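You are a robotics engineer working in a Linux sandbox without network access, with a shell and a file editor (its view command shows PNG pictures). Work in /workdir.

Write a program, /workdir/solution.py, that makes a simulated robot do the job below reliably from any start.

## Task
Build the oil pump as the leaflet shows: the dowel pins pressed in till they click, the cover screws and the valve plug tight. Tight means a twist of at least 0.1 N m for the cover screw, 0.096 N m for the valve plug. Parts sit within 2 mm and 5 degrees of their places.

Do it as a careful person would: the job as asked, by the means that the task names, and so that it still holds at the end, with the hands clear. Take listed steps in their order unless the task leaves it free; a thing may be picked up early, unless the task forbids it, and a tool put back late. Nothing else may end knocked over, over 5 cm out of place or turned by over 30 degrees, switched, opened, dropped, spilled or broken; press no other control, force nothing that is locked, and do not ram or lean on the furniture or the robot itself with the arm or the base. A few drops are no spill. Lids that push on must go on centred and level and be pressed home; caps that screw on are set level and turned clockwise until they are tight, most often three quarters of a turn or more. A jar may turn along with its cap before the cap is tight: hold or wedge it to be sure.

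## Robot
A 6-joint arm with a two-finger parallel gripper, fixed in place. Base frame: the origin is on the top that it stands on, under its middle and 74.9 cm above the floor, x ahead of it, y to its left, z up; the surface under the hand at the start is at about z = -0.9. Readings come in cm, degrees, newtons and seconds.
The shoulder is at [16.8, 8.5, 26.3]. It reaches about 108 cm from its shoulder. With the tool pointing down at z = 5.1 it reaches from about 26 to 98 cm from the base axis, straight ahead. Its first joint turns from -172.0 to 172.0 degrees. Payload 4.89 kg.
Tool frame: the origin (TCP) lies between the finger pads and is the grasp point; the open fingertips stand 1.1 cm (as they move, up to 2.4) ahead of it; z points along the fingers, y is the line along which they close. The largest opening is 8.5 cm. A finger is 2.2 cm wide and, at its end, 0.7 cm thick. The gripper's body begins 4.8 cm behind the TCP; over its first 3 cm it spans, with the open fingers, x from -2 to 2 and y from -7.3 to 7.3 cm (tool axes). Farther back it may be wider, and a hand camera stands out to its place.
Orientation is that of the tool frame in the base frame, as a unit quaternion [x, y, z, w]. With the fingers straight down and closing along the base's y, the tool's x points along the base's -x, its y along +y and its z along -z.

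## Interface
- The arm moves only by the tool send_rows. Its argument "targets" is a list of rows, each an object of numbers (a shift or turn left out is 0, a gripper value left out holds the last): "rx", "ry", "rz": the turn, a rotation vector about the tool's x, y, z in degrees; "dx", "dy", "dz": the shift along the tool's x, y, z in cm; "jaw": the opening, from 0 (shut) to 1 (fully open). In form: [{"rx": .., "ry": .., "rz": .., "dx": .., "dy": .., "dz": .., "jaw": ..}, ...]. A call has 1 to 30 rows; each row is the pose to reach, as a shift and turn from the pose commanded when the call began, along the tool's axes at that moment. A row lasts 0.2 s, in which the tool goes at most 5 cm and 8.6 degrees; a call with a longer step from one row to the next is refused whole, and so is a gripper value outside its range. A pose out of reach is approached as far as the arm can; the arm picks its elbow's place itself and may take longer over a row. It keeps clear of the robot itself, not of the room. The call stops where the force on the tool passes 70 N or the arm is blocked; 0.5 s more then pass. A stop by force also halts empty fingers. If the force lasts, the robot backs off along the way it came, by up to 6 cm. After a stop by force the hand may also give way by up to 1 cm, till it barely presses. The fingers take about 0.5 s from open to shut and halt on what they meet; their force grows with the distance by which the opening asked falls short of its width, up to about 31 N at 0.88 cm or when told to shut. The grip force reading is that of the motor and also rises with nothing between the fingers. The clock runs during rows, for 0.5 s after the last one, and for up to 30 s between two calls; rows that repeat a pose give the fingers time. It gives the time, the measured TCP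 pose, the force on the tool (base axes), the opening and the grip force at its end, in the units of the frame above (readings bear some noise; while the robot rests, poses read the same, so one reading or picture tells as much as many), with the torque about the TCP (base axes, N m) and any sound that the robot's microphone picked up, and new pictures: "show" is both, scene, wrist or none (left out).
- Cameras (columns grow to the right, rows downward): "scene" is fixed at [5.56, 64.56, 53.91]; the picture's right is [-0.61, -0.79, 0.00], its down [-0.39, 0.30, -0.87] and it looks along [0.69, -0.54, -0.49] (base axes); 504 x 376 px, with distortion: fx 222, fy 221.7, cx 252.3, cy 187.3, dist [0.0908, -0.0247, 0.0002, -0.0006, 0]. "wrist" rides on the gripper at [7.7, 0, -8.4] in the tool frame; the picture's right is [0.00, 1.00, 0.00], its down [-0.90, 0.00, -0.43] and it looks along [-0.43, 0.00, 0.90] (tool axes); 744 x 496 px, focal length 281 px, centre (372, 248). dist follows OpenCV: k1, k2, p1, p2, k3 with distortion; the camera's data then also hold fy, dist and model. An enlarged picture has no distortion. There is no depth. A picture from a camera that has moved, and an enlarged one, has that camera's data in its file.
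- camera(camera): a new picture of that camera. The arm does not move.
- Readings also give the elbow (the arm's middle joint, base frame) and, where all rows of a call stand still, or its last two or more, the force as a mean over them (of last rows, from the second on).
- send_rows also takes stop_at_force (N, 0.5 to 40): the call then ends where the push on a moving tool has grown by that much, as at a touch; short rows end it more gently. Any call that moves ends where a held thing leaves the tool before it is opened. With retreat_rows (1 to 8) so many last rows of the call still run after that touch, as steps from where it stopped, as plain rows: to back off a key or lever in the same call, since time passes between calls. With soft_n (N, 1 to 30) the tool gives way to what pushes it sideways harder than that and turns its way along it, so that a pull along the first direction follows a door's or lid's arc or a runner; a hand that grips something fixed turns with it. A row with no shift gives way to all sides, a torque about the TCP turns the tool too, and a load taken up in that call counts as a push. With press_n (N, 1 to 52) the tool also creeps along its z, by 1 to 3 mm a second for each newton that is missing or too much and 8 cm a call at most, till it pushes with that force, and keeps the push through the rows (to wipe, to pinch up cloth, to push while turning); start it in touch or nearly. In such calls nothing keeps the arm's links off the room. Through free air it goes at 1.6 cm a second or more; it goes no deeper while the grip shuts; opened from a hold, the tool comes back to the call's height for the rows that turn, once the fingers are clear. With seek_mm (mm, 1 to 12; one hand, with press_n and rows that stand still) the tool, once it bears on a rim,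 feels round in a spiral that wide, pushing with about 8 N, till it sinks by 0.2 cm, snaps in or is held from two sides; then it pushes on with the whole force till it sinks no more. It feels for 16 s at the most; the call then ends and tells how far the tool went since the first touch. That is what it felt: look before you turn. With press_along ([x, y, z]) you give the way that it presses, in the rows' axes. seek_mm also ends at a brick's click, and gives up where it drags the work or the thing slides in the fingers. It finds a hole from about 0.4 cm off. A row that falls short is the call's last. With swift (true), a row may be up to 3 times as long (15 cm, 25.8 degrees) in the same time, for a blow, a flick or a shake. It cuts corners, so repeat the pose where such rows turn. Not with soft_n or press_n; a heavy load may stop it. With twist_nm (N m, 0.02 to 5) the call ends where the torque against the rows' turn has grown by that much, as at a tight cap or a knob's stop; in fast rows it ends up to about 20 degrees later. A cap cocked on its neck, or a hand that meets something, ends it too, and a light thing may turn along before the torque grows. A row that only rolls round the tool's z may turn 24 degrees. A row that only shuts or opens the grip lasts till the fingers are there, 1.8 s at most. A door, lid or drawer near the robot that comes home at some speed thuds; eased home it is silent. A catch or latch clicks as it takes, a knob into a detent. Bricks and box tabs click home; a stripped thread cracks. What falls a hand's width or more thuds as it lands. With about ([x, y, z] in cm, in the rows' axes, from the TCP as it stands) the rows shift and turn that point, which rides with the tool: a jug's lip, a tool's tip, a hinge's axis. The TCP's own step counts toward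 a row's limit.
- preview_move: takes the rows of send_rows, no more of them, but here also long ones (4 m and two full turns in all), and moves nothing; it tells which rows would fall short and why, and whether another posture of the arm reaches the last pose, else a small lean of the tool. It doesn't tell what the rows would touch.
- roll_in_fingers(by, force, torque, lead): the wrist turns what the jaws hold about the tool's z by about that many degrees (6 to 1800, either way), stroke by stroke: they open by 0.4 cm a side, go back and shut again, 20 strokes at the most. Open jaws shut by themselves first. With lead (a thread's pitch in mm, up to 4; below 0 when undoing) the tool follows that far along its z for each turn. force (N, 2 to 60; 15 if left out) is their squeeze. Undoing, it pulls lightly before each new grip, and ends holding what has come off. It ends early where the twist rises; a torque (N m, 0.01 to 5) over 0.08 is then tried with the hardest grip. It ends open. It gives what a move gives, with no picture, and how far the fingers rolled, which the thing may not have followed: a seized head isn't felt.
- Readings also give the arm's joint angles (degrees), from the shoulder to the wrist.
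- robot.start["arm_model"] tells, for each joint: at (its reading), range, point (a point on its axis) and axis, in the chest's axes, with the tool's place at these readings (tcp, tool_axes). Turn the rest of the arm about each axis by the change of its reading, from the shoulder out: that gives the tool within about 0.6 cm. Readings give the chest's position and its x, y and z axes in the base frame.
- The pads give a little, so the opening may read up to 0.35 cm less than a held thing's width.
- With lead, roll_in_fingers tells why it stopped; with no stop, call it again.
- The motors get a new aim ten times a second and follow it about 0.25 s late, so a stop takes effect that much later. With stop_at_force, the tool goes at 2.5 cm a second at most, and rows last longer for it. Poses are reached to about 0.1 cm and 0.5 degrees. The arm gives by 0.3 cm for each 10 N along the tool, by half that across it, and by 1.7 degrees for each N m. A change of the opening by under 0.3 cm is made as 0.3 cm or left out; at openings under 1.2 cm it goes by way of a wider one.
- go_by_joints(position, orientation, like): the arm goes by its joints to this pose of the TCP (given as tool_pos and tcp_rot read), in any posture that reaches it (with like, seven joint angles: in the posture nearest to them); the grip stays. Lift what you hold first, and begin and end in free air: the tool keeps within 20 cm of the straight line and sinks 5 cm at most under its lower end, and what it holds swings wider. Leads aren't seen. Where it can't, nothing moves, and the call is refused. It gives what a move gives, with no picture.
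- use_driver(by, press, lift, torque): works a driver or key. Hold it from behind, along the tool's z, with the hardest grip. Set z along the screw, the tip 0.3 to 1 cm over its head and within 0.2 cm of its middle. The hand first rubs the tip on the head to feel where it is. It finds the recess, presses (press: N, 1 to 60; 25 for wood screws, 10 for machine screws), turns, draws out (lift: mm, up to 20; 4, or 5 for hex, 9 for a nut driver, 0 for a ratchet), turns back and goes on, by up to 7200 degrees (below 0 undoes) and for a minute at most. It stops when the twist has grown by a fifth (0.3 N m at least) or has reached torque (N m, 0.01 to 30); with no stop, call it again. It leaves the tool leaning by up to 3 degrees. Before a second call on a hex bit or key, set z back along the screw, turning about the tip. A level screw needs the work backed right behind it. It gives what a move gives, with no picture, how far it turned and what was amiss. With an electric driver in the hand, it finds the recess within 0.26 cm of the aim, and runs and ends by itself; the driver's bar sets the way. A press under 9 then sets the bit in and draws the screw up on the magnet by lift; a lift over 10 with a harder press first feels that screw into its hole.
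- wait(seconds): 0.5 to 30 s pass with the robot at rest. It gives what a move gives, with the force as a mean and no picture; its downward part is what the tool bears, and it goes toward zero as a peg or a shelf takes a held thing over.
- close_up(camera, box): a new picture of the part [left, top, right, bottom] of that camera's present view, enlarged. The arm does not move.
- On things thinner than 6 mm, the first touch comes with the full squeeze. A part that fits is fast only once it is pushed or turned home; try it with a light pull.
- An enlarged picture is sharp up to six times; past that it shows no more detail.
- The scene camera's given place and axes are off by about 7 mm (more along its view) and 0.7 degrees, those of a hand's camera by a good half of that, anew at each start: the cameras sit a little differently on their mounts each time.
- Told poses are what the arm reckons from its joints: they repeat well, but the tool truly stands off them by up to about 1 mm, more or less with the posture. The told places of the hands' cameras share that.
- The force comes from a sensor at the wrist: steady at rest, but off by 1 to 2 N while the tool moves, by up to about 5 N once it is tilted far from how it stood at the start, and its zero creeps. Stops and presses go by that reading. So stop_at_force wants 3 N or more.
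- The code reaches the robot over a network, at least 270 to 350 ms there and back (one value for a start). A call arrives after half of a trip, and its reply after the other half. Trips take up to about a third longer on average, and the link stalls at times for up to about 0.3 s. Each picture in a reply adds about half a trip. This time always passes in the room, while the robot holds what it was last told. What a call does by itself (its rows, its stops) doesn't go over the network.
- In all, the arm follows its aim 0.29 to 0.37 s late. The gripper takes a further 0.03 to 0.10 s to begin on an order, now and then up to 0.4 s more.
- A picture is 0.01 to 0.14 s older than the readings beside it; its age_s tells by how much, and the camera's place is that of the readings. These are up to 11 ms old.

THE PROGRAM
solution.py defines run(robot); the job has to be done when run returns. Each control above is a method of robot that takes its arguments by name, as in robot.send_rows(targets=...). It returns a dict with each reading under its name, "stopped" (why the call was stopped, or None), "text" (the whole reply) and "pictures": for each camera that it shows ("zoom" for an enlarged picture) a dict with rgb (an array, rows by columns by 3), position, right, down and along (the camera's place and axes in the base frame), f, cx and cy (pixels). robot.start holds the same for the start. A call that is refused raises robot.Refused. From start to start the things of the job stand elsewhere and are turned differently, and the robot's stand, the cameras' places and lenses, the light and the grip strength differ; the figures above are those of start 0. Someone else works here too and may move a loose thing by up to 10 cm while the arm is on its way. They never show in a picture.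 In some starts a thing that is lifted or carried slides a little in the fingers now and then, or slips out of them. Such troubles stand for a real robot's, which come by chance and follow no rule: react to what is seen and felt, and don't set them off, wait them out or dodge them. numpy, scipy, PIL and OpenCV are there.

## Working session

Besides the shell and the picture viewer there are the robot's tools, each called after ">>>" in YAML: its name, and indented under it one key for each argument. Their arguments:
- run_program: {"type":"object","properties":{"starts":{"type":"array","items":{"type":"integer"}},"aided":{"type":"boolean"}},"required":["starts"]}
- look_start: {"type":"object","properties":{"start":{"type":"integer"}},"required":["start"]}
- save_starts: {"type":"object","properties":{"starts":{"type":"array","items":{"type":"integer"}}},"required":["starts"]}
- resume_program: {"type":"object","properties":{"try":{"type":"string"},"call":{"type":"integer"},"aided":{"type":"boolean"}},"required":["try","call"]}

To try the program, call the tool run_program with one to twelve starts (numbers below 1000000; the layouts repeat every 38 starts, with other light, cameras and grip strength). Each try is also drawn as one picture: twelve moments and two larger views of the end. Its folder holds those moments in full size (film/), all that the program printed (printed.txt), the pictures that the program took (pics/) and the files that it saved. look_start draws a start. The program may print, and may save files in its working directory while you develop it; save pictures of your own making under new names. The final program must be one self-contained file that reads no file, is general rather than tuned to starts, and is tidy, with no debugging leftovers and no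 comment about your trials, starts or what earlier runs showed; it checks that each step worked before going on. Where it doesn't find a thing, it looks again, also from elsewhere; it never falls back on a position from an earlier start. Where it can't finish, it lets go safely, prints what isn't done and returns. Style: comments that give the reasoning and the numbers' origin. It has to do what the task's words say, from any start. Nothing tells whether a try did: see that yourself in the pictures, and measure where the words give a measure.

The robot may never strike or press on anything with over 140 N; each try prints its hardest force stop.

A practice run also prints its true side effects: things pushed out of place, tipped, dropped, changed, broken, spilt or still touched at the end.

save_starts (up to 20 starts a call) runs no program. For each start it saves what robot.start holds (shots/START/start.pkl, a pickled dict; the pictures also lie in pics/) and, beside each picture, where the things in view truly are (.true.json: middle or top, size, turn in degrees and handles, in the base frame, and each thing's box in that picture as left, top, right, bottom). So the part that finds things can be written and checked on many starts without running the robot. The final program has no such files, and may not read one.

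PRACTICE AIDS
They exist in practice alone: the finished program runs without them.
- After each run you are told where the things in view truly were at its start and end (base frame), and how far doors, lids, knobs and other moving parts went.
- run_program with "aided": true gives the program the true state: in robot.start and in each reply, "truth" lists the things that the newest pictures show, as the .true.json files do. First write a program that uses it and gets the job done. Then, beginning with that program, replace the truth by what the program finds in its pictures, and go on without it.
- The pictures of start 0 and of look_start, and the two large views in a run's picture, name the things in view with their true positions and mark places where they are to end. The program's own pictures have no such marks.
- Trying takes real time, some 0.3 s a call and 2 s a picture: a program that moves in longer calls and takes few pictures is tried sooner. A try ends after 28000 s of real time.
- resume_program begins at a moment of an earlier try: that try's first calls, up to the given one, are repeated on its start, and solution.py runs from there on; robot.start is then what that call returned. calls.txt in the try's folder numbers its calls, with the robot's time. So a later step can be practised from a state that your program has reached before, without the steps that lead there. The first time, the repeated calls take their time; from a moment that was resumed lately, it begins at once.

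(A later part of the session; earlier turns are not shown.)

View /workdir/pics/m1.png

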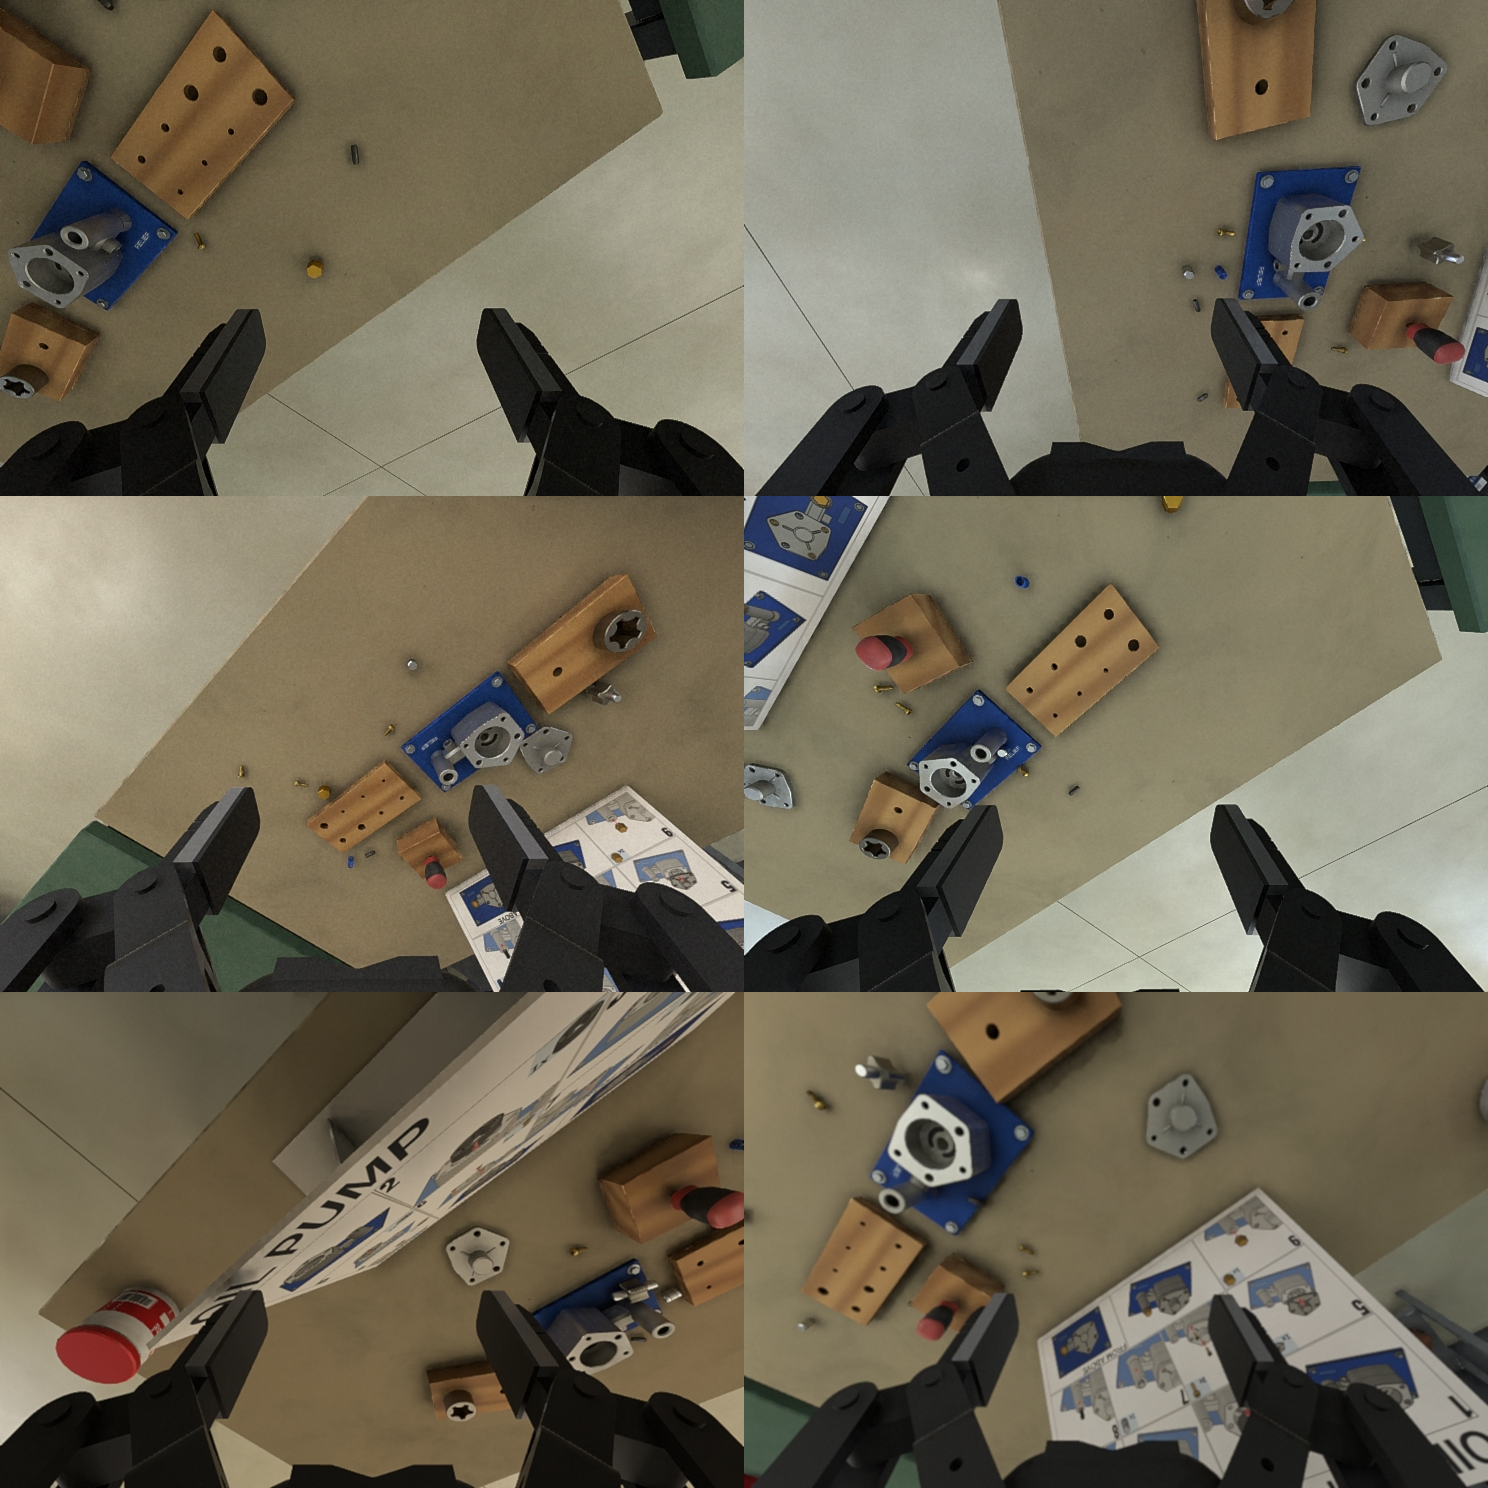

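```bash
cd /workdir; cat > dump.py <<'E'
import pickle,json,numpy as np
for i in range(38):
    s=pickle.load(open(f'shots/{i}/start.pkl','rb'))
    seen={}
    for c in ('scene','wrist'):
        for t in json.load(open(f'shots/{i}/pics/000_{c}.true.json'))['things']:
            seen[(t['name'],tuple(t['centre']))]=t
    sh={'outer rotor':'OR','inner rotor':'IR','pump cover':'CV','relief plunger':'PL','relief spring':'SP','dowel pin':'dw','cover screw':'sc','valve plug':'PG','leaflet':'LF','stubby screwdriver':'DR','screwdriver stand':'ST','screw block':'SB','rotor block':'RB'}
    print(i,[round(x) for x in s['tool_pos']],'cam',[round(x) for x in s['pictures']['scene']['position']],' '.join(f"{sh.get(t['name'],t['name'])}({t['centre'][0]:.0f},{t['centre'][1]:.0f},{t['centre'][2]:.1f}"+(f",t{t['tilt']}" if t['tilt'] else '')+(f",y{t['yaw']:.0f}" if t['name'] in('leaflet','screw block','rotor block') else '')+")" for t in seen.values()))
E
python3 dump.py
```

```text
0 [39, -21, 34] cam [6, 65, 54] OR(74,-29,3.2) IR(46,-8,2.0) CV(58,-32,0.6) PL(30,8,0.1) SP(40,2,0.2) dw(61,2,-0.5,t90) sc(56,28,-0.5,t80) sc(31,22,-0.5,t80) sc(28,20,-0.5,t80) PG(53,17,0.2) LF(33,-36,12.4,y143) DR(34,-4,4.7,t83) ST(34,-3,1.2)
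1 [51, 27, 27] cam [22, -49, 54] OR(81,-28,3.3) IR(51,-22,2.1) CV(67,-39,0.7) PL(33,-4,0.2) SP(44,-18,0.3) dw(33,1,-0.4,t90) dw(48,25,-0.4,t90) sc(59,4,-0.4,t80) PG(63,19,0.3) SB(45,8,0.1,y132) DR(40,-9,4.8,t83) ST(40,-9,1.3)
2 [51, -38, 26] cam [40, 49, 70] OR(32,-25,3.4) IR(58,4,2.2) CV(40,-8,0.8) PL(63,-28,0.4) SP(63,-23,0.4) dw(69,-26,-0.2,t90) dw(90,-22,-0.2,t90) sc(78,-1,-0.2,t80) sc(57,-23,-0.2,t80) PG(95,-9,0.4) RB(36,-24,0.8,y13)
3 [43, -42, 34] cam [22, 50, 70] OR(39,-10,3.1) IR(47,-8,1.9) CV(58,-12,0.5) PL(44,-36,0.0) SP(84,-46,0.1) dw(82,-42,-0.6,t90) sc(65,-55,-0.6,t80) sc(62,-65,-0.6,t80) sc(54,-39,-0.6,t80) PG(66,-51,0.1) SB(70,-44,-0.1,y-48) RB(42,-13,0.5,y-46)
4 [46, 17, 33] cam [307, -31, 130] OR(75,-23,3.4) CV(66,-42,0.8) PL(58,0,1.1) SP(35,6,0.4) dw(67,11,-0.3,t90) sc(52,-14,-0.3,t80) sc(49,-16,-0.3,t80) sc(62,2,0.1,t106) PG(27,24,0.4) SB(46,13,0.2,y131) DR(42,-8,4.9,t83) ST(42,-8,1.4)
5 [44, -43, 26] cam [40, 64, 70] OR(82,-28,3.2) IR(60,-6,1.1,t90) CV(55,-28,0.5) PL(62,1,-0.2,t90) SP(40,-0,0.1) dw(71,0,-0.5,t90) sc(54,-14,-0.5,t80) PG(52,25,0.1) LF(36,-33,12.4,y131) DR(45,-9,4.7,t83) ST(45,-9,1.2)
6 [59, -1, 28] cam [23, -65, 70] OR(40,-6,3.4) IR(48,-25,2.2) CV(52,7,0.7) PL(83,-51,0.3) dw(62,-19,0.5,t90) sc(74,-13,-0.3,t80) sc(70,-13,-0.3,t80) sc(50,-35,-0.3,t80) PG(64,-52,0.3) LF(81,9,12.6,y-50) RB(42,-9,0.7,y-58) DR(77,-24,4.9,t83) ST(76,-24,1.4)
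7 [33, -32, 34] cam [40, 49, 54] OR(86,-23,3.6) IR(81,-36,2.4) CV(63,-35,1.0) PL(57,-9,1.4) SP(57,-25,0.6) dw(73,17,0.0,t90) dw(58,-21,0.0,t90) sc(35,22,0.0,t80) PG(54,-13,0.6) LF(35,-34,12.8,y131) DR(44,-9,5.2,t83) ST(44,-9,1.7)
8 [46, -17, 35] cam [-177, 1526, 157] OR(79,-30,3.7) IR(57,7,2.5) CV(54,-27,1.1) PL(60,-8,1.4) SP(67,-5,0.7) dw(52,-18,0.0,t90) dw(66,-0,0.0,t90) sc(52,-3,0.0,t80) sc(71,-9,0.0,t80) sc(68,9,0.0,t80) PG(60,18,0.7) DR(43,-14,5.3,t83) ST(43,-14,1.7) LF(28,-36,12.9,y127) SB(43,5,0.5,y136)
9 [50, -20, 30] cam [328, -409, 159] IR(46,-48,2.0) CV(25,-80,0.6) PL(32,-50,0.9) dw(47,-54,-0.5,t90) sc(35,-7,-0.5,t80) sc(49,-32,-0.5,t80) PG(54,-27,0.2) SB(38,-29,0.0,y87)
10 [40, -30, 27] cam [207, -9, 142] OR(87,-10,3.5) IR(80,-22,2.3) CV(60,-15,0.9) PL(58,1,1.3) SP(54,-8,0.5) dw(60,21,-0.1,t90) sc(69,15,-0.1,t80) PG(57,26,0.5) LF(48,-35,12.7,y139) DR(39,5,5.1,t83) ST(40,5,1.6)
11 [40, -35, 33] cam [40, -65, 55] OR(61,-71,3.2) IR(42,-43,2.0) CV(46,-70,0.6) PL(44,-8,0.1) SP(66,-45,0.2) dw(62,-24,-0.5,t90) dw(41,-36,-0.5,t90) sc(31,-47,-0.5,t80) sc(69,-39,-0.5,t80) PG(37,-25,0.2) DR(32,-38,4.7,t83) ST(33,-38,1.2) LF(15,-42,12.4,y96) SB(48,-24,0.0,y95)
12 [49, -10, 32] cam [22, 64, 71] OR(42,-78,3.9) IR(50,-57,2.7) CV(17,-65,1.3) PL(52,-46,0.8) SP(47,-16,0.9) sc(52,-33,0.2,t80) sc(58,-55,0.2,t80) PG(44,-54,1.7) SB(42,-32,0.7,y84) DR(30,-34,5.4,t83) ST(30,-34,1.9)
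13 [38, -33, 35] cam [40, -65, 55] OR(73,-21,3.3) IR(60,-33,2.1) CV(75,-38,0.7) PL(44,-24,1.1) SP(35,-20,-0.1,t90) dw(51,-11,-0.3,t90) sc(40,-3,-0.3,t80) sc(46,-33,-0.3,t80) sc(36,-25,0.1,t109) PG(22,-33,0.3) DR(34,-40,4.9,t83) ST(34,-40,1.4) LF(37,-58,12.5,y174) SB(23,-19,0.1,y176)
14 [35, -39, 37] cam [352, -282, 153] OR(46,-76,3.8) IR(58,-62,0.9,t90) CV(27,-69,1.2) PL(44,-13,0.7) SP(65,-26,0.8) dw(60,-51,0.1,t90) dw(55,-52,0.1,t90) sc(59,-38,0.1,t80) sc(27,-38,0.1,t80) sc(38,-21,0.1,t80) PG(36,-15,0.8) DR(27,-45,5.4,t83) ST(27,-45,1.8) SB(46,-30,0.6,y90) LF(9,-61,13.0,y85)
15 [41, 30, 31] cam [456, 27, 136] OR(87,-24,3.9) IR(80,-37,2.7) CV(68,5,1.3) PL(46,-2,0.8) SP(63,-4,1.7) dw(35,15,0.2,t90) dw(36,2,0.2,t90) sc(54,-22,0.2,t80) sc(47,26,0.2,t80) sc(62,-23,0.2,t80) PG(48,-16,0.9) SB(48,9,0.7,y132)
16 [31, -39, 34] cam [40, 49, 71] OR(31,-17,4.0) IR(48,-26,3.6) CV(36,-5,1.3) PL(72,-35,0.9) SP(55,-22,0.9) dw(30,-32,0.3,t90) dw(49,-20,0.3,t90) sc(52,-52,0.3,t80) sc(74,-44,0.3,t80) sc(78,-55,0.3,t80) PG(78,-35,0.9) RB(34,-20,1.3,y-41)
17 [57, 11, 26] cam [40, -65, 71] OR(81,-28,3.2) IR(67,-20,2.0) CV(67,-33,0.6) PL(53,-22,0.1) SP(69,-0,0.2) dw(52,-27,-0.5,t90) dw(54,-13,0.3,t90) sc(41,24,-0.5,t80) sc(61,15,-0.5,t80) sc(71,-9,-0.5,t80) PG(32,16,0.2) SB(47,8,0.0,y128) DR(39,-4,4.8,t83) ST(39,-4,1.2)
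18 [42, 18, 32] cam [415, 117, 156] IR(47,-8,2.8) CV(76,-25,1.4) PL(50,-4,0.9) SP(66,12,1.0) dw(36,9,0.3,t90) dw(47,8,0.3,t90) sc(52,30,0.3,t80) sc(58,20,0.3,t80) sc(32,19,0.3,t80) PG(28,21,1.0) DR(43,1,5.5,t83) SB(46,18,0.8,y139) ST(43,1,2.0)
19 [60, 3, 37] cam [-333, -106, 148] OR(43,-6,3.8) CV(57,-23,1.1) PL(78,-55,0.7) SP(72,-49,0.7) dw(46,-41,0.1,t90) sc(63,-33,0.1,t81) RB(44,-10,1.1,y-78) LF(80,-19,12.9,y-45)
20 [43, -4, 35] cam [5, -50, 70] OR(84,-24,4.0) IR(67,-38,2.8) CV(64,-26,1.4) PL(63,-3,0.6,t90) SP(60,6,1.0) dw(74,-9,0.3,t90) dw(58,13,0.3,t90) sc(63,16,0.3,t80) sc(34,17,0.3,t80) sc(52,-31,0.3,t80) PG(60,-0,1.0,t93) DR(42,-15,5.5,t83) ST(42,-14,2.0) SB(43,6,0.8,y138)
21 [56, -8, 30] cam [22, 50, 70] OR(77,-25,3.4) IR(47,-12,2.2) CV(63,-30,0.8) PL(60,17,0.3) SP(57,22,0.4) dw(55,-18,-0.3,t90) dw(61,8,-0.3,t90) sc(78,-16,-0.3,t80) PG(73,-4,0.4) DR(40,-8,4.9,t83) ST(40,-8,1.4) SB(43,9,0.2,y136) RB(74,-23,0.8,y139) LF(37,-37,12.6,y155)
22 [30, -55, 36] cam [40, -65, 54] OR(50,-64,3.6) IR(57,-38,2.4) CV(30,-44,0.9) PL(37,-38,0.5) SP(49,-2,0.5) dw(44,-36,0.7,t90) dw(64,-37,-0.1,t90) sc(36,-10,-0.1,t80) sc(29,-35,-0.1,t80) sc(32,2,-0.1,t80) PG(58,-30,0.5) LF(10,-36,12.8,y78) RB(51,-60,0.9,y88) DR(32,-27,5.1,t83) ST(32,-27,1.6)
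23 [42, -23, 28] cam [5, 50, 71] OR(81,-26,4.0) IR(89,-21,2.8) CV(60,-26,1.4) PL(60,-6,1.8) SP(64,13,1.0) dw(61,15,0.4,t90) sc(39,1,0.4,t80) sc(55,20,0.4,t80) sc(36,21,0.4,t80) DR(49,-15,5.6,t83) LF(41,-38,13.2,y137) ST(50,-15,2.1) SB(50,10,0.8,y130)
24 [58, -21, 31] cam [594, 226, 136] OR(70,-18,3.9) IR(66,2,2.7) CV(59,-29,1.3) PL(56,10,0.8) dw(72,8,0.2,t90) dw(50,14,0.2,t90) sc(52,23,0.2,t80) sc(41,3,0.2,t80) sc(60,16,0.2,t80) RB(69,-14,1.3,y117) ST(39,-11,1.9) LF(28,-30,13.1,y128)
25 [52, 24, 27] cam [-59, -156, 126] OR(32,-14,3.3) IR(45,-16,2.1) CV(42,3,0.7) PL(52,9,0.3) dw(73,10,-0.3,t90) dw(91,11,-0.3,t90) sc(78,-18,-0.3,t80) sc(62,-20,-0.3,t80) sc(59,-15,-0.3,t81) LF(44,29,12.5,y11) DR(65,12,4.9,t83) ST(65,12,1.4)
26 [38, -25, 36] cam [22, -50, 69] OR(33,-82,3.1) IR(37,-45,1.6,t51) CV(20,-69,0.5) PL(54,-51,0.0) SP(53,-59,0.1) dw(29,-56,-0.6,t90) dw(49,-56,-0.6,t90) sc(49,-61,-0.6,t80) sc(25,-31,-0.6,t80) sc(20,-59,-0.6,t80) PG(57,-37,0.1) DR(24,-40,4.6,t83) SB(42,-34,-0.1,y84) ST(24,-40,1.1)
27 [14, -58, 29] cam [22, -50, 70] OR(38,-77,3.6) IR(23,-77,2.4) CV(23,-64,1.0) PL(37,-48,1.4) SP(50,-26,0.6) dw(26,-45,0.0,t90) sc(39,-41,0.4,t107) sc(50,-55,0.0,t80) sc(31,-24,0.0,t80) PG(27,-49,0.6) LF(1,-47,12.8,y101) DR(28,-35,5.2,t83) ST(28,-35,1.7) RB(40,-73,1.0,y68)
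28 [38, -31, 26] cam [22, 49, 55] OR(32,-11,3.4) IR(38,-24,2.2) CV(43,1,0.8) PL(73,-32,0.4) SP(45,-32,0.4) dw(55,-2,-0.2,t90) dw(48,-15,0.6,t90) sc(32,-34,-0.2,t80) sc(42,-30,-0.2,t80) PG(80,-20,0.4) RB(35,-13,0.8,y-36) DR(64,-16,5.0,t83) ST(64,-16,1.5) SB(67,-39,0.2,y-38)
29 [33, -42, 27] cam [5, -65, 71] OR(64,-74,3.6) IR(55,-53,1.9,t45) CV(42,-66,1.0) PL(38,-53,0.6) SP(37,-14,0.6) dw(33,-58,0.0,t90) dw(58,-42,0.0,t90) sc(29,-25,0.0,t80) sc(62,-45,0.0,t81) sc(38,-34,0.0,t80) DR(34,-44,5.2,t83) ST(34,-44,1.7) LF(16,-53,12.8,y102) SB(48,-25,0.4,y95)
30 [37, 24, 29] cam [296, 23, 142] IR(51,-6,2.2) CV(61,-25,0.7) PL(64,8,0.3) dw(55,29,-0.3,t90) dw(48,28,-0.3,t90) sc(58,15,-0.3,t80) sc(64,21,-0.3,t80) PG(54,-10,0.3) SB(48,14,0.1,y131) DR(40,-5,4.9,t83) ST(40,-4,1.4)
31 [57, -5, 26] cam [230, -21, 157] OR(82,-7,3.2) IR(54,-5,2.0) CV(64,-12,0.6) PL(48,-11,0.2) SP(62,25,0.2) dw(67,12,-0.4,t90) dw(56,-9,-0.4,t90) sc(47,7,-0.4,t80) sc(54,26,-0.4,t80) PG(66,17,0.2) DR(37,3,4.8,t83) LF(42,-27,12.4,y142) ST(37,3,1.3) RB(80,-4,0.6,y124) SB(44,19,0.0,y140)
32 [19, -55, 31] cam [40, -50, 70] OR(73,-23,3.7) IR(59,-49,2.5) CV(51,-38,1.1) PL(42,-46,0.7) SP(14,-30,0.7) dw(40,-42,0.1,t90) sc(40,-18,0.1,t80) sc(48,-13,0.1,t80) sc(9,-25,0.1,t80) PG(40,-37,0.7) DR(28,-39,5.3,t83) ST(28,-39,1.8) LF(49,-66,12.9,y165) SB(24,-23,0.5,y174)
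33 [13, 62, 29] cam [232, 179, 144] OR(82,50,3.4) CV(80,26,0.7) PL(45,60,0.3) SP(30,27,0.3) dw(46,44,0.5,t90) sc(26,57,-0.3,t81) sc(64,56,-0.3,t80) sc(46,56,-0.3,t80) PG(15,54,0.3) SB(32,44,0.1,y177)
34 [35, 29, 35] cam [40, 50, 71] OR(66,57,3.5) IR(50,70,0.6,t90) CV(50,25,0.9) PL(19,53,0.4) dw(47,34,-0.2,t90) dw(35,39,0.6,t90) sc(15,56,-0.2,t80) PG(23,51,0.5) DR(36,24,5.0,t83) ST(36,24,1.5) LF(48,4,12.7,y-172) SB(21,42,0.3,y-174)
35 [44, -35, 27] cam [22, 49, 54] OR(86,-3,3.8) IR(52,2,3.4) CV(71,-16,1.1) PL(43,34,0.7) SP(31,27,0.7) dw(69,0,0.9,t90) dw(58,-17,0.1,t90) sc(51,-12,0.1,t80) PG(42,42,0.7) LF(49,-32,13.0,y144) DR(40,-3,5.3,t83) ST(40,-3,1.8)
36 [54, 12, 33] cam [22, -50, 71] OR(82,-10,3.5) IR(87,0,2.3) CV(72,-25,0.9) PL(36,-2,0.4) SP(69,11,0.5) dw(52,-14,-0.2,t90) dw(60,-21,-0.2,t90) sc(68,5,-0.2,t80) sc(55,24,-0.2,t80) PG(64,1,1.3) SB(49,10,0.3,y134) DR(43,-10,5.0,t83) ST(44,-10,1.5)
37 [23, -39, 29] cam [1054, 1294, 158] OR(45,-78,3.6) IR(55,-55,0.8,t90) CV(27,-61,1.0) SP(31,-26,0.6) dw(44,-46,0.8,t90) sc(56,-23,0.0,t81) sc(39,-49,0.4,t53) sc(67,-26,0.0,t80) PG(36,-24,0.6) DR(30,-36,5.2,t83) ST(31,-36,1.7) LF(7,-63,12.8,y80) SB(46,-28,0.4,y91)
```

>>> look_start:
  start: 5

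```text
time: 0.0
tool_pos: [43.5, -43.27, 26.29]
tcp_rot: [0.0, 1.0, 0.0, 0.0]
ft_force: [0.0, 0.0, 0.0]
wrist_torque: [0.0, 0.0, 0.0]
opening: 8.53
finger_force: 0.0
joint angles: [-62.6, 14.1, 0.0, 101.7, 115.8, 90.0, -62.6]
elbow: [11.4, -8.91, 67.51]
chest position: [-0.01, 0.01, 26.3]
chest axes: [[1.0, 0.0, 0.0], [0.0, 1.0, 0.0], [0.0, 0.0, 1.0]]
pictures: runs/003_start5/pics/000_scene.png, runs/003_start5/pics/000_wrist.png
```

View /workdir/runs/003_start5/pics/000_scene.png

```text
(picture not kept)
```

View /workdir/runs/003_start5/pics/000_wrist.png

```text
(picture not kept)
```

```bash
mkdir -p /workdir/exp; cd /workdir; cat > exp/base.py <<'E'
import numpy as np, cv2, pickle, time, os, sys
from scipy.spatial.transform import Rotation as Rot, Slerp
def unit(v):
    v=np.asarray(v,float); return v/np.linalg.norm(v)
def down(yaw, tilt=0):
    """tool pointing down, tool x along yaw direction"""
    c,s=np.cos(np.radians(yaw)),np.sin(np.radians(yaw))
    x=np.array([c,s,0]); z=np.array([0,0,-1.]); y=np.cross(z,x)
    return np.c_[x,y,z]@Rot.from_euler('y',tilt,degrees=True).as_matrix()
class Arm:
    def __init__(s,robot):
        s.r=robot; s.take(robot.start)
    def take(s,o):
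        s.o=o; s.p=np.array(o['tool_pos'],float); s.R=Rot.from_quat(o['tcp_rot']).as_matrix(); return o
    def go(s,p,R=None,jaw=None,step=4.0,**kw):
        R=s.R if R is None else R
        while True:
            d=s.R.T@(np.array(p,float)-s.p); rv=np.degrees(Rot.from_matrix(s.R.T@R).as_rotvec())
            n=max(1,int(np.ceil(max(np.linalg.norm(d)/step,np.linalg.norm(rv)/8))))
            rows=[]
            for i in range(1,min(n,30)+1):
                t=i/n; row=dict(zip(('dx','dy','dz','rx','ry','rz'),map(float,np.r_[d*t,rv*t])))
                if jaw is not None: row['jaw']=jaw
                rows.append(row)
            o=s.take(s.r.send_rows(targets=rows,**kw))
            if n<=30 or o['stopped']: return o
    def jaw(s,j,n=1):
        return s.take(s.r.send_rows(targets=[{'jaw':j}]*n))
CAMP=np.array([7.7,0,-8.4]); CAMA=unit([-0.43,0,0.9028])
def look_pose(target,R,dist):
    return np.array(target)-R@CAMA*dist-R@CAMP
def proj(pic,P):
    d=np.asarray(P,float)-pic['position']
    z=d@pic['along']
    return np.stack([pic['cx']+pic['f']*(d@pic['right'])/z,pic['cy']+pic['f']*(d@pic['down'])/z],-1)
E
cat > exp/e1.py <<'E'
def run(robot):
    print(os.getcwd(), os.listdir('.'), [a for a in dir(robot) if not a.startswith('_')])
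    print(robot.start.get('truth'))
    a=Arm(robot)
    a.go([45,-15,38])
    n=np.array([np.cos(np.radians(53)),np.sin(np.radians(53)),0])
    R=down(53,-35)
    print(R@CAMA)
    o=a.go(look_pose([32.8,-36,12.4],R,28),R,show='both')
    print(o['text']); print(o.get('truth'))
    for box in [(150,80,600,380),(150,100,380,253),(360,100,590,253),(150,220,380,373),(360,220,590,373)]:
        o=robot.close_up(camera='wrist',box=list(box))
        print(o['text'],{k:(v if k!='rgb' else v.shape) for k,v in o['pictures']['zoom'].items()})
E
cat exp/base.py exp/e1.py > solution.py
```

```text
(no output)
```

>>> run_program:
  starts: [0]
  aided: true

```text
start 0: the program ran to its end; ended at 9 s after 7 calls; force stops 0; side effects: none; picture: runs/004_start0/film.png
truly, at the start (base frame, cm): outer rotor middle [73.5, -28.9, 3.2], turned 143.0 degrees; inner rotor middle [46.1, -8.0, 2.0], turned -86.0 degrees; pump cover middle [58.0, -32.4, 0.6], turned 138.0 degrees; relief plunger middle [30.5, 8.3, 0.1], turned -161.0 degrees; relief spring middle [40.3, 1.8, 0.2], turned 131.0 degrees; dowel pin middle [60.7, 2.5, -0.5], turned -45.0 degrees; cover screw middle [55.8, 28.5, -0.5], turned 174.0 degrees; cover screw middle [31.1, 21.6, -0.5], turned -179.0 degrees; cover screw middle [28.3, 19.6, -0.5], turned 87.0 degrees; valve plug middle [53.3, 16.6, 0.2], turned -84.0 degrees; leaflet middle [32.8, -36.0, 12.4], turned 143.0 degrees; stubby screwdriver middle [33.5, -3.5, 4.7], turned -123.0 degrees; screwdriver stand middle [33.7, -3.2, 1.2], turned 142.0 degrees
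truly, at the end (base frame, cm): outer rotor middle [73.5, -28.9, 3.2], turned 143.0 degrees; inner rotor middle [46.1, -8.0, 2.0], turned -86.0 degrees; pump cover middle [58.0, -32.4, 0.6], turned 138.0 degrees; relief plunger middle [30.5, 8.3, 0.1], turned -161.0 degrees; relief spring middle [40.3, 1.8, 0.2], turned 131.0 degrees; valve plug middle [53.3, 16.6, 0.2], turned -84.0 degrees; leaflet middle [32.8, -36.0, 12.4], turned 143.0 degrees; stubby screwdriver middle [33.5, -3.5, 4.7], turned -123.0 degrees; screwdriver stand middle [33.7, -3.2, 1.2], turned 142.0 degrees; rotor block middle [71.4, -25.8, 0.6], turned 123.0 degrees; screw block middle [42.2, 9.2, 0.0], turned 130.0 degrees
ing', 'centre': [40.3, 1.8, 0.2], 'size': [1.2, 1.2, 2.1], 'yaw': 131.0, 'tilt': 0, 'foot_top_z': [-0.9, 1.2]}, {'name': 'valve plug', 'centre': [53.3, 16.6, 0.2], 'size': [2.3, 2.3, 2.1], 'yaw': -84.0, 'tilt': 0, 'foot_top_z': [-0.9, 1.2]}, {'name': 'leaflet', 'centre': [32.8, -36.0, 12.4], 'size': [42.0, 19.3, 26.5], 'yaw': 143.0, 'tilt': 0, 'foot_top_z': [-0.9, 25.6]}, {'name': 'stubby screwdriver', 'centre': [33.5, -3.5, 4.7], 'size': [9.5, 3.6, 3.3], 'yaw': -123.0, 'tilt': 83, 'foot_top_z': [-0.2, 9.7], 'handles': [[33.7, -3.2, 7.3]]}, {'name': 'screwdriver stand', 'centre': [33.7, -3.2, 1.2], 'size': [9.0, 9.0, 4.2], 'yaw': 142.0, 'tilt': 0, 'foot_top_z': [-0.9, 3.3]}, {'name': 'rotor block', 'centre': [71.4, -25.8, 0.6], 'size': [16.0, 10.0, 2.9], 'yaw': 123.0, 'tilt': 0, 'foot_top_z': [-0.9, 2.0]}, {'name': 'screw block', 'centre': [42.2, 9.2, 0.0], 'size': [20.0, 10.0, 1.7], 'yaw': 130.0, 'tilt': 0, 'foot_top_z': [-0.9, 0.8]}]
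1.65 times; it has an f, cx and cy of its own {'position': array([ 47.41, -16.43,  26.36]), 'right': array([ 8.029e-01, -5.962e-01, -3.000e-04]), 'down': array([-0.2951, -0.3977,  0.8687]), 'along': array([-0.5181, -0.6974, -0.4952]), 'f': 464.9, 'cx': 367.0, 'cy': 277.8, 'age_s': 0.031, 'rgb': (496, 744, 3)}
3.24 times; it has an f, cx and cy of its own {'position': array([ 47.41, -16.43,  26.37]), 'right': array([ 8.029e-01, -5.961e-01, -3.000e-04]), 'down': array([-0.2951, -0.3978,  0.8687]), 'along': array([-0.518 , -0.6974, -0.4953]), 'f': 909.7, 'cx': 718.1, 'cy': 479.3, 'age_s': 0.04, 'rgb': (496, 744, 3)}
3.24 times; it has an f, cx and cy of its own {'position': array([ 47.41, -16.43,  26.37]), 'right': array([ 8.029e-01, -5.961e-01, -3.000e-04]), 'down': array([-0.295 , -0.3978,  0.8687]), 'along': array([-0.518 , -0.6974, -0.4953]), 'f': 909.7, 'cx': 38.8, 'cy': 479.3, 'age_s': 0.042, 'rgb': (496, 744, 3)}
3.24 times; it has an f, cx and cy of its own {'position': array([ 47.41, -16.43,  26.37]), 'right': array([ 8.029e-01, -5.961e-01, -3.000e-04]), 'down': array([-0.295 , -0.3978,  0.8687]), 'along': array([-0.518 , -0.6974, -0.4953]), 'f': 909.7, 'cx': 718.1, 'cy': 91.1, 'age_s': 0.028, 'rgb': (496, 744, 3)}
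3.24 times; it has an f, cx and cy of its own {'position': array([ 47.41, -16.43,  26.37]), 'right': array([ 8.029e-01, -5.961e-01, -3.000e-04]), 'down': array([-0.295 , -0.3978,  0.8687]), 'along': array([-0.518 , -0.6974, -0.4952]), 'f': 909.7, 'cx': 38.8, 'cy': 91.1, 'age_s': 0.027, 'rgb': (496, 744, 3)}
```

```bash
cd /workdir; ls -R runs/004_start0; head -c 1500 runs/004_start0/printed.txt; cat runs/004_start0/calls.txt
```

```text
runs/004_start0:
calls.txt
film
film.png
pics
printed.txt
solution.py

runs/004_start0/film:
00_0s.png
01_0s.png
02_0s.png
03_6s.png
04_6s.png
05_6s.png
06_6s.png
07_6s.png
08_6s.png
09_9s.png
10_9s.png
11_9s.png

runs/004_start0/pics:
000_scene.json
000_scene.png
000_wrist.json
000_wrist.png
002_scene.json
002_scene.png
002_wrist.json
002_wrist.png
003_zoom.json
003_zoom.png
004_zoom.json
004_zoom.png
005_zoom.json
005_zoom.png
006_zoom.json
006_zoom.png
007_zoom.json
007_zoom.png
/workdir/runs/004_start0 ['.link', 'solution.py', 'printed.txt', 'pics'] ['Refused', 'start']
[{'name': 'outer rotor', 'centre': [73.5, -28.9, 3.2], 'size': [5.0, 4.9, 2.3], 'yaw': 143.0, 'tilt': 0, 'foot_top_z': [2.0, 4.3]}, {'name': 'inner rotor', 'centre': [46.1, -8.0, 2.0], 'size': [2.4, 2.4, 5.7], 'yaw': -86.0, 'tilt': 0, 'foot_top_z': [-0.9, 4.8]}, {'name': 'pump cover', 'centre': [58.0, -32.4, 0.6], 'size': [8.4, 8.2, 2.9], 'yaw': 138.0, 'tilt': 0, 'foot_top_z': [-0.9, 2.0]}, {'name': 'relief plunger', 'centre': [30.5, 8.3, 0.1], 'size': [1.4, 1.4, 2.0], 'yaw': -161.0, 'tilt': 0, 'foot_top_z': [-0.9, 1.1]}, {'name': 'relief spring', 'centre': [40.3, 1.8, 0.2], 'size': [1.2, 1.2, 2.1], 'yaw': 131.0, 'tilt': 0, 'foot_top_z': [-0.9, 1.2]}, {'name': 'dowel pin', 'centre': [60.7, 2.5, -0.5], 'size': [0.8, 0.8, 2.2], 'yaw': -45.0, 'tilt': 90, 'foot_top_z': [-0.9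, -0.1]}, {'name': 'cover screw', 'centre': [55.8, 28.5, -0.5], 'size': [1.1, 1.1, 2.2], 'yaw': 174.0, 'tilt': 80, 'foot_top_z': [-1.3, 0.3]}, {'name': 'cover screw', 'centre': [31.1, 21.6, -0.5], 'size': [1.1, 1.1, 2.2], 'yaw': -179.0, 'tilt': 80, 'foot_top_z': [-1.3, 0.3]}, {'name': 'cover screw', 'centre': [28.3, 19.6, -0.5], 'size': [1.1, 1.1, 2.2], 'yaw': 87.0, 'tilt': 80, 'foot_top_z': [-1.3, 0.3]}, {'name': 'valve plug', 'centre': [53.3, 16.6, 0.2], 'size': [2.3, 2.3, 2.1], 'yaw': -84.0, 'tilt': 0, 'foot_top_z': [-0.9, 1.2]}, {'name': 'leaflet', 'centre': [32.8, -36.0, 12.4], 'size': [42.0, 19.3, 26.5], 'yaw': 1 1.4 s send_rows
2 5.9 s send_rows
3 6.6 s close_up
4 7.1 s close_up
5 7.7 s close_up
6 8.3 s close_up
7 8.8 s close_up
```

View /workdir/runs/004_start0/film.png

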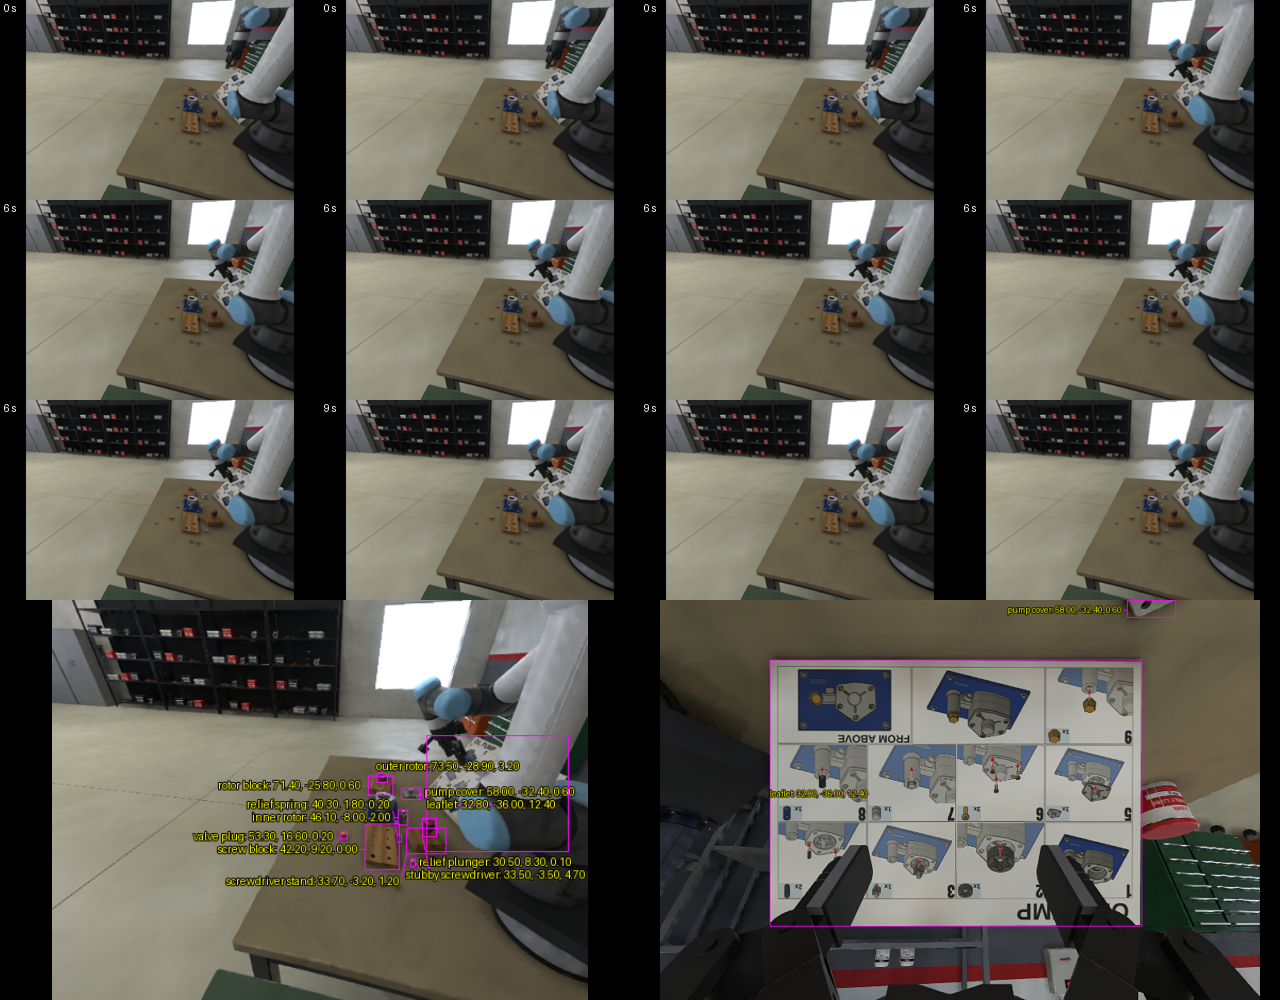

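```bash
cd /workdir; cat > mont.py <<'E'
import sys
from PIL import Image, ImageDraw
def mont(files,out,cols=2,rot=0,scale=1.0,label=True):
    ims=[Image.open(f).convert('RGB').rotate(rot) for f in files]
    w,h=int(max(i.width for i in ims)*scale),int(max(i.height for i in ims)*scale)
    W=Image.new('RGB',(w*cols,h*((len(ims)+cols-1)//cols)))
    for k,i in enumerate(ims):
        i=i.resize((int(i.width*scale),int(i.height*scale)),Image.LANCZOS)
        if label: ImageDraw.Draw(i).text((3,3),'/'.join(files[k].split('/')[-3:]).replace('pics/',''),fill=(255,255,0))
        W.paste(i,((k%cols)*w,(k//cols)*h))
    W.save(out)
if __name__=='__main__':
    mont(sys.argv[5:],sys.argv[1],int(sys.argv[2]),int(sys.argv[3]),float(sys.argv[4]))
E
P=runs/004_start0/pics; python3 mont.py pics/m.png 2 180 1 $P/007_zoom.png $P/006_zoom.png $P/005_zoom.png $P/004_zoom.png
```

```text
(no output)
```

View /workdir/pics/m.png

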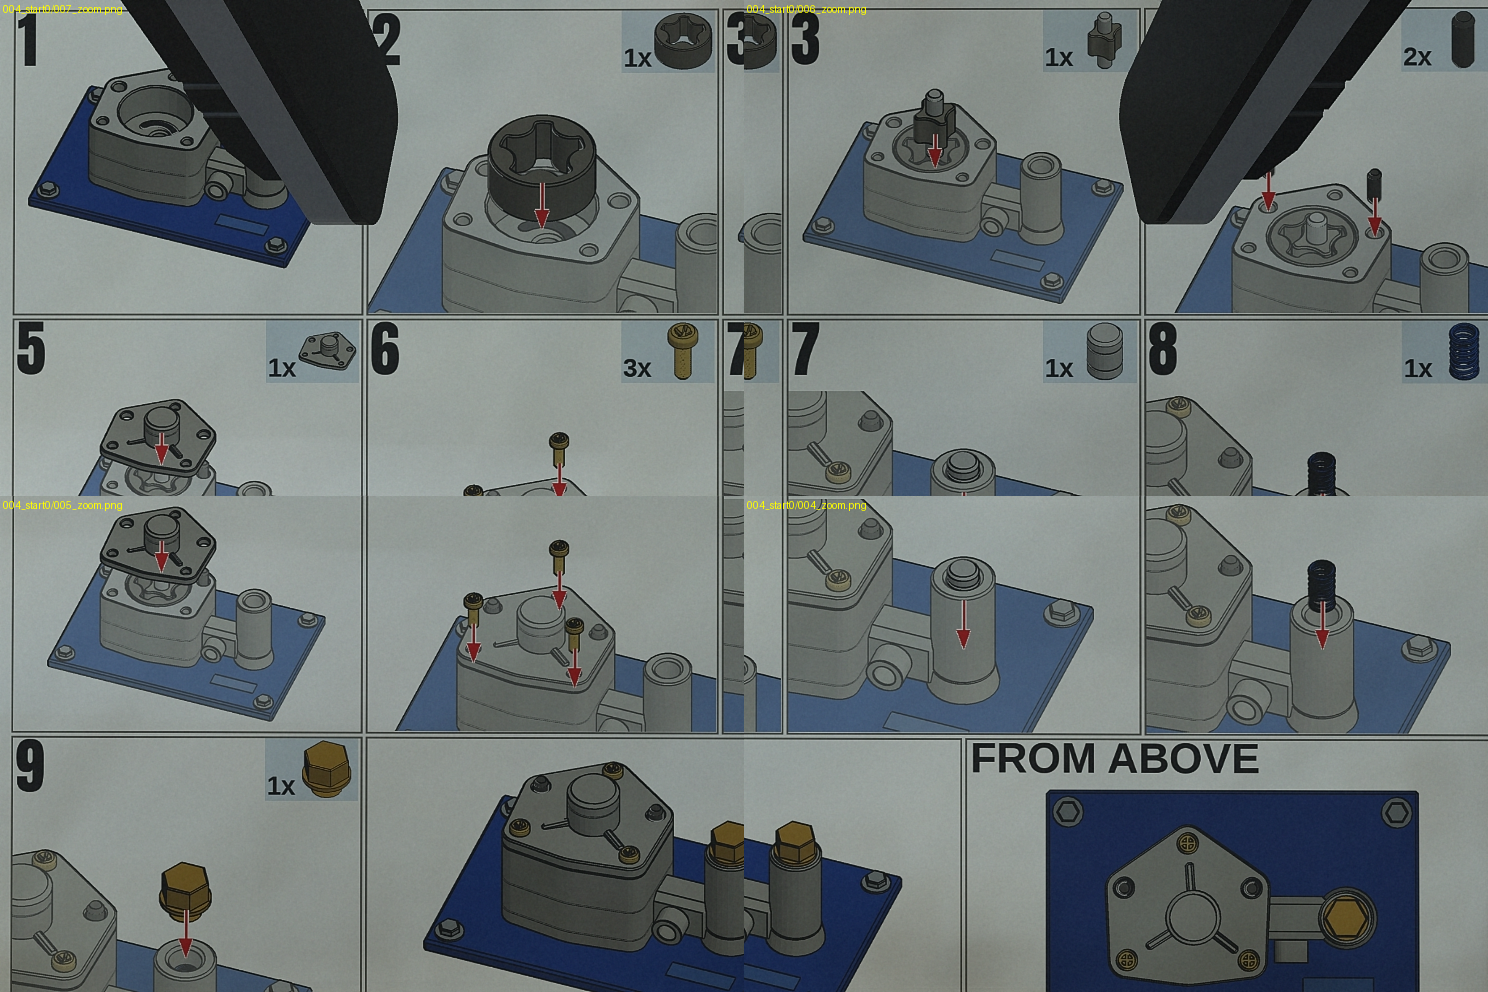

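```bash
cd /workdir; cat >> exp/base.py <<'E'
SHOTS={}
def zoom(robot,a,P,width_cm,name=None):
    C=a.p+a.R@CAMP; d=np.asarray(P,float)-C
    al=a.R@CAMA; ri=a.R[:,1]; dn=np.cross(al,ri)
    z=d@al; u=372+281.2*(d@ri)/z; v=248+281.2*(d@dn)/z
    w=max(124,281.2*width_cm/z); h=w*2/3
    l=min(max(0,u-w/2),744-w); t=min(max(0,v-h/2),496-h)
    o=robot.close_up(camera='wrist',box=[int(l),int(t),int(l+w),int(t+h)])
    pic=o['pictures']['zoom']; pic['tool_p']=a.p.copy(); pic['tool_R']=a.R.copy()
    if name: SHOTS[name]=pic
    return pic
def save():
    pickle.dump(SHOTS,open('shots.pkl','wb'))
E
cat > exp/e2.py <<'E'
def run(robot):
    a=Arm(robot)
    a.go([45,-15,38])
    R=down(53,-35)
    o=a.go(look_pose([32.8,-36,12.4+4],R,22),R,show='wrist')
    for i in range(4):
        for j in range(3):
            robot.close_up(camera='wrist',box=[80+i*135,10+j*110,80+i*135+180,10+j*110+120])
    a.go([50,-5,30],down(130))
    pump=[59,-13.5,4]
    for k,(yaw,tilt) in enumerate([(180,25.5),(130,0),(220,0),(50,0),(300,0)]):
        R=down(yaw,tilt)
        o=a.go(look_pose(pump,R,22),R,show='wrist'); print(o['text'])
        SHOTS[f'pumpw{k}']=o['pictures']['wrist']
        zoom(robot,a,pump,16,f'pump{k}')
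    T={'OR':[73.5,-28.9,3.2],'CV':[58,-32.4,.6],'IR':[46.1,-8,2],'SP':[40.3,1.8,.2],'PL':[30.5,8.3,.1],'DR':[33.5,-3.5,4.7],'SB':[42.2,9.2,.8],'dw':[60.7,2.5,-.5],'PG':[53.3,16.6,.2],'sc':[55.8,28.5,-.5]}
    W={'OR':12,'CV':14,'IR':10,'DR':20,'SB':30}
    for n,P in T.items():
        for k,(yaw,tilt) in enumerate([(130,25.5),(60,-20)]):
            R=down(yaw,tilt)
            p=look_pose(P,R,26 if n in('DR','SB','IR','SP','PL') else 20); 
            while p[2]<(14 if n in('DR','SB','IR','SP','PL','CV') else 9): p=p-R@CAMA
            o=a.go(p,R); print(n,o['stopped'],o['tool_pos'],o['joint angles'])
            zoom(robot,a,P,W.get(n,5),f'{n}{k}')
    save()
E
cat exp/base.py exp/e2.py > solution.py
```

```text
(no output)
```

>>> run_program:
  starts: [0]
  aided: true

```text
start 0: the program ran to its end; ended at 115 s after 65 calls; force stops 0; side effects: none; picture: runs/005_start0/film.png
truly, at the start (base frame, cm): outer rotor middle [73.5, -28.9, 3.2], turned 143.0 degrees; inner rotor middle [46.1, -8.0, 2.0], turned -86.0 degrees; pump cover middle [58.0, -32.4, 0.6], turned 138.0 degrees; relief plunger middle [30.5, 8.3, 0.1], turned -161.0 degrees; relief spring middle [40.3, 1.8, 0.2], turned 131.0 degrees; dowel pin middle [60.7, 2.5, -0.5], turned -45.0 degrees; cover screw middle [55.8, 28.5, -0.5], turned 174.0 degrees; cover screw middle [31.1, 21.6, -0.5], turned -179.0 degrees; cover screw middle [28.3, 19.6, -0.5], turned 87.0 degrees; valve plug middle [53.3, 16.6, 0.2], turned -84.0 degrees; leaflet middle [32.8, -36.0, 12.4], turned 143.0 degrees; stubby screwdriver middle [33.5, -3.5, 4.7], turned -123.0 degrees; screwdriver stand middle [33.7, -3.2, 1.2], turned 142.0 degrees
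truly, at the end (base frame, cm): outer rotor middle [73.5, -28.9, 3.2], turned 143.0 degrees; inner rotor middle [46.1, -8.0, 2.0], turned -86.0 degrees; pump cover middle [58.0, -32.4, 0.6], turned 138.0 degrees; relief plunger middle [30.5, 8.3, 0.1], turned -161.0 degrees; relief spring middle [40.3, 1.8, 0.2], turned 131.0 degrees; cover screw middle [55.8, 28.5, -0.5], turned 174.0 degrees; valve plug middle [53.3, 16.6, 0.2], turned -84.0 degrees; screw block middle [42.2, 9.2, 0.0], turned 130.0 degrees; stubby screwdriver middle [33.5, -3.5, 4.7], turned -123.0 degrees
, 0.0], [0.0, 1.0, 0.0], [0.0, 0.0, 1.0]]
time: 31.9
tool_pos: [60.13, -12.15, 15.53]
tcp_rot: [0.906, 0.423, 0.0, -0.001]
ft_force: [0.0, -1.2, -0.9]
wrist_torque: [0.16, 0.01, 0.0]
opening: 8.53
finger_force: 0.0
joint angles: [-26.6, 20.5, 0.0, 111.8, 132.2, 90.0, 103.4]
elbow: [19.6, -6.01, 66.09]
joints allow a turn about the tool's z of: [70.0, -270.0]
chest position: [0.02, -0.02, 26.3]
chest axes: [[1.0, 0.0, 0.0], [0.0, 1.0, 0.0], [0.0, 0.0, 1.0]]
time: 35.8
tool_pos: [59.89, -14.27, 15.45]
tcp_rot: [0.978, -0.209, 0.002, 0.0]
ft_force: [0.2, -0.2, -0.7]
wrist_torque: [0.03, 0.05, 0.01]
opening: 8.53
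finger_force: 0.0
joint angles: [-28.7, 20.8, 0.0, 111.6, 132.6, 90.0, 175.4]
elbow: [19.61, -6.6, 66.01]
out of reach, approached as far as the arm can: row 10 (row 10: joint 6 at its end (1 is at the shoulder); short by 0.1 cm and 4.0 degrees)
joints allow a turn about the tool's z of: [0.0, -350.0]
chest position: [0.02, -0.02, 26.3]
chest axes: [[1.0, 0.0, 0.0], [0.0, 1.0, 0.0], [0.0, 0.0, 1.0]]
OR None [75.65, -31.48, 12.32] [-36.4, 61.6, 0.0, 40.3, 77.2, 83.9, 12.2]
OR None [75.55, -25.27, 11.92] [-23.9, 47.2, 0.0, 73.6, 118.3, 110.2, 96.8]
CV None [60.19, -35.09, 14.66] [-45.7, 42.7, 0.0, 72.5, 89.8, 87.9, 3.7]
CV None [62.54, -24.49, 14.22] [-28.1, 31.1, 0.0, 99.8, 130.6, 110.3, 91.9]
IR None [48.28, -10.54, 17.24] [-35.6, 14.7, 0.0, 113.3, 102.9, 83.7, 12.8]
IR None [50.3, -0.72, 14.97] [-8.2, 13.9, 0.0, 122.8, 129.1, 108.8, 113.0]
SP None [42.42, -0.75, 15.31] [-29.5, 6.4, 0.0, 127.8, 109.8, 80.9, 18.7]
SP None [45.28, 10.33, 14.47] [5.4, 11.4, 0.0, 125.7, 125.1, 106.5, 127.0]
PL None [32.6, 5.78, 15.26] [-27.7, -9.6, 0.0, 143.3, 110.1, 80.3, 20.3]
PL None [35.43, 16.85, 14.39] [16.7, 4.3, 0.0, 133.4, 122.4, 103.7, 138.3]
DR None [35.61, -6.21, 19.78] [-41.6, -5.9, 0.0, 131.3, 99.9, 86.1, 7.6]
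DR None [37.69, 3.84, 17.59] [-3.7, -4.8, 0.0, 138.0, 124.4, 108.2, 117.8]
SB None [44.43, 6.66, 15.94] [-19.0, 7.4, 0.0, 126.0, 110.8, 77.1, 28.3]
SB None [46.73, 17.11, 14.46] [13.1, 15.9, 0.0, 118.7, 120.5, 104.3, 135.1]
dw None [62.88, -0.08, 9.65] [-19.3, 34.6, 0.0, 97.0, 109.2, 77.3, 28.1]
dw None [63.5, 7.42, 9.63] [1.2, 34.2, 0.0, 99.9, 123.5, 107.3, 122.9]
PG None [55.41, 13.99, 9.3] [-7.6, 27.5, 0.0, 111.3, 119.3, 73.2, 39.1]
PG None [55.77, 20.81, 9.7] [14.7, 31.1, 0.0, 103.9, 120.4, 104.1, 136.7]
sc None [57.97, 25.92, 9.56] [4.5, 32.5, 0.0, 103.2, 120.3, 69.7, 51.5]
sc None [58.56, 33.31, 9.74] [24.4, 40.0, 0.0, 86.8, 110.6, 101.3, 145.9]
```

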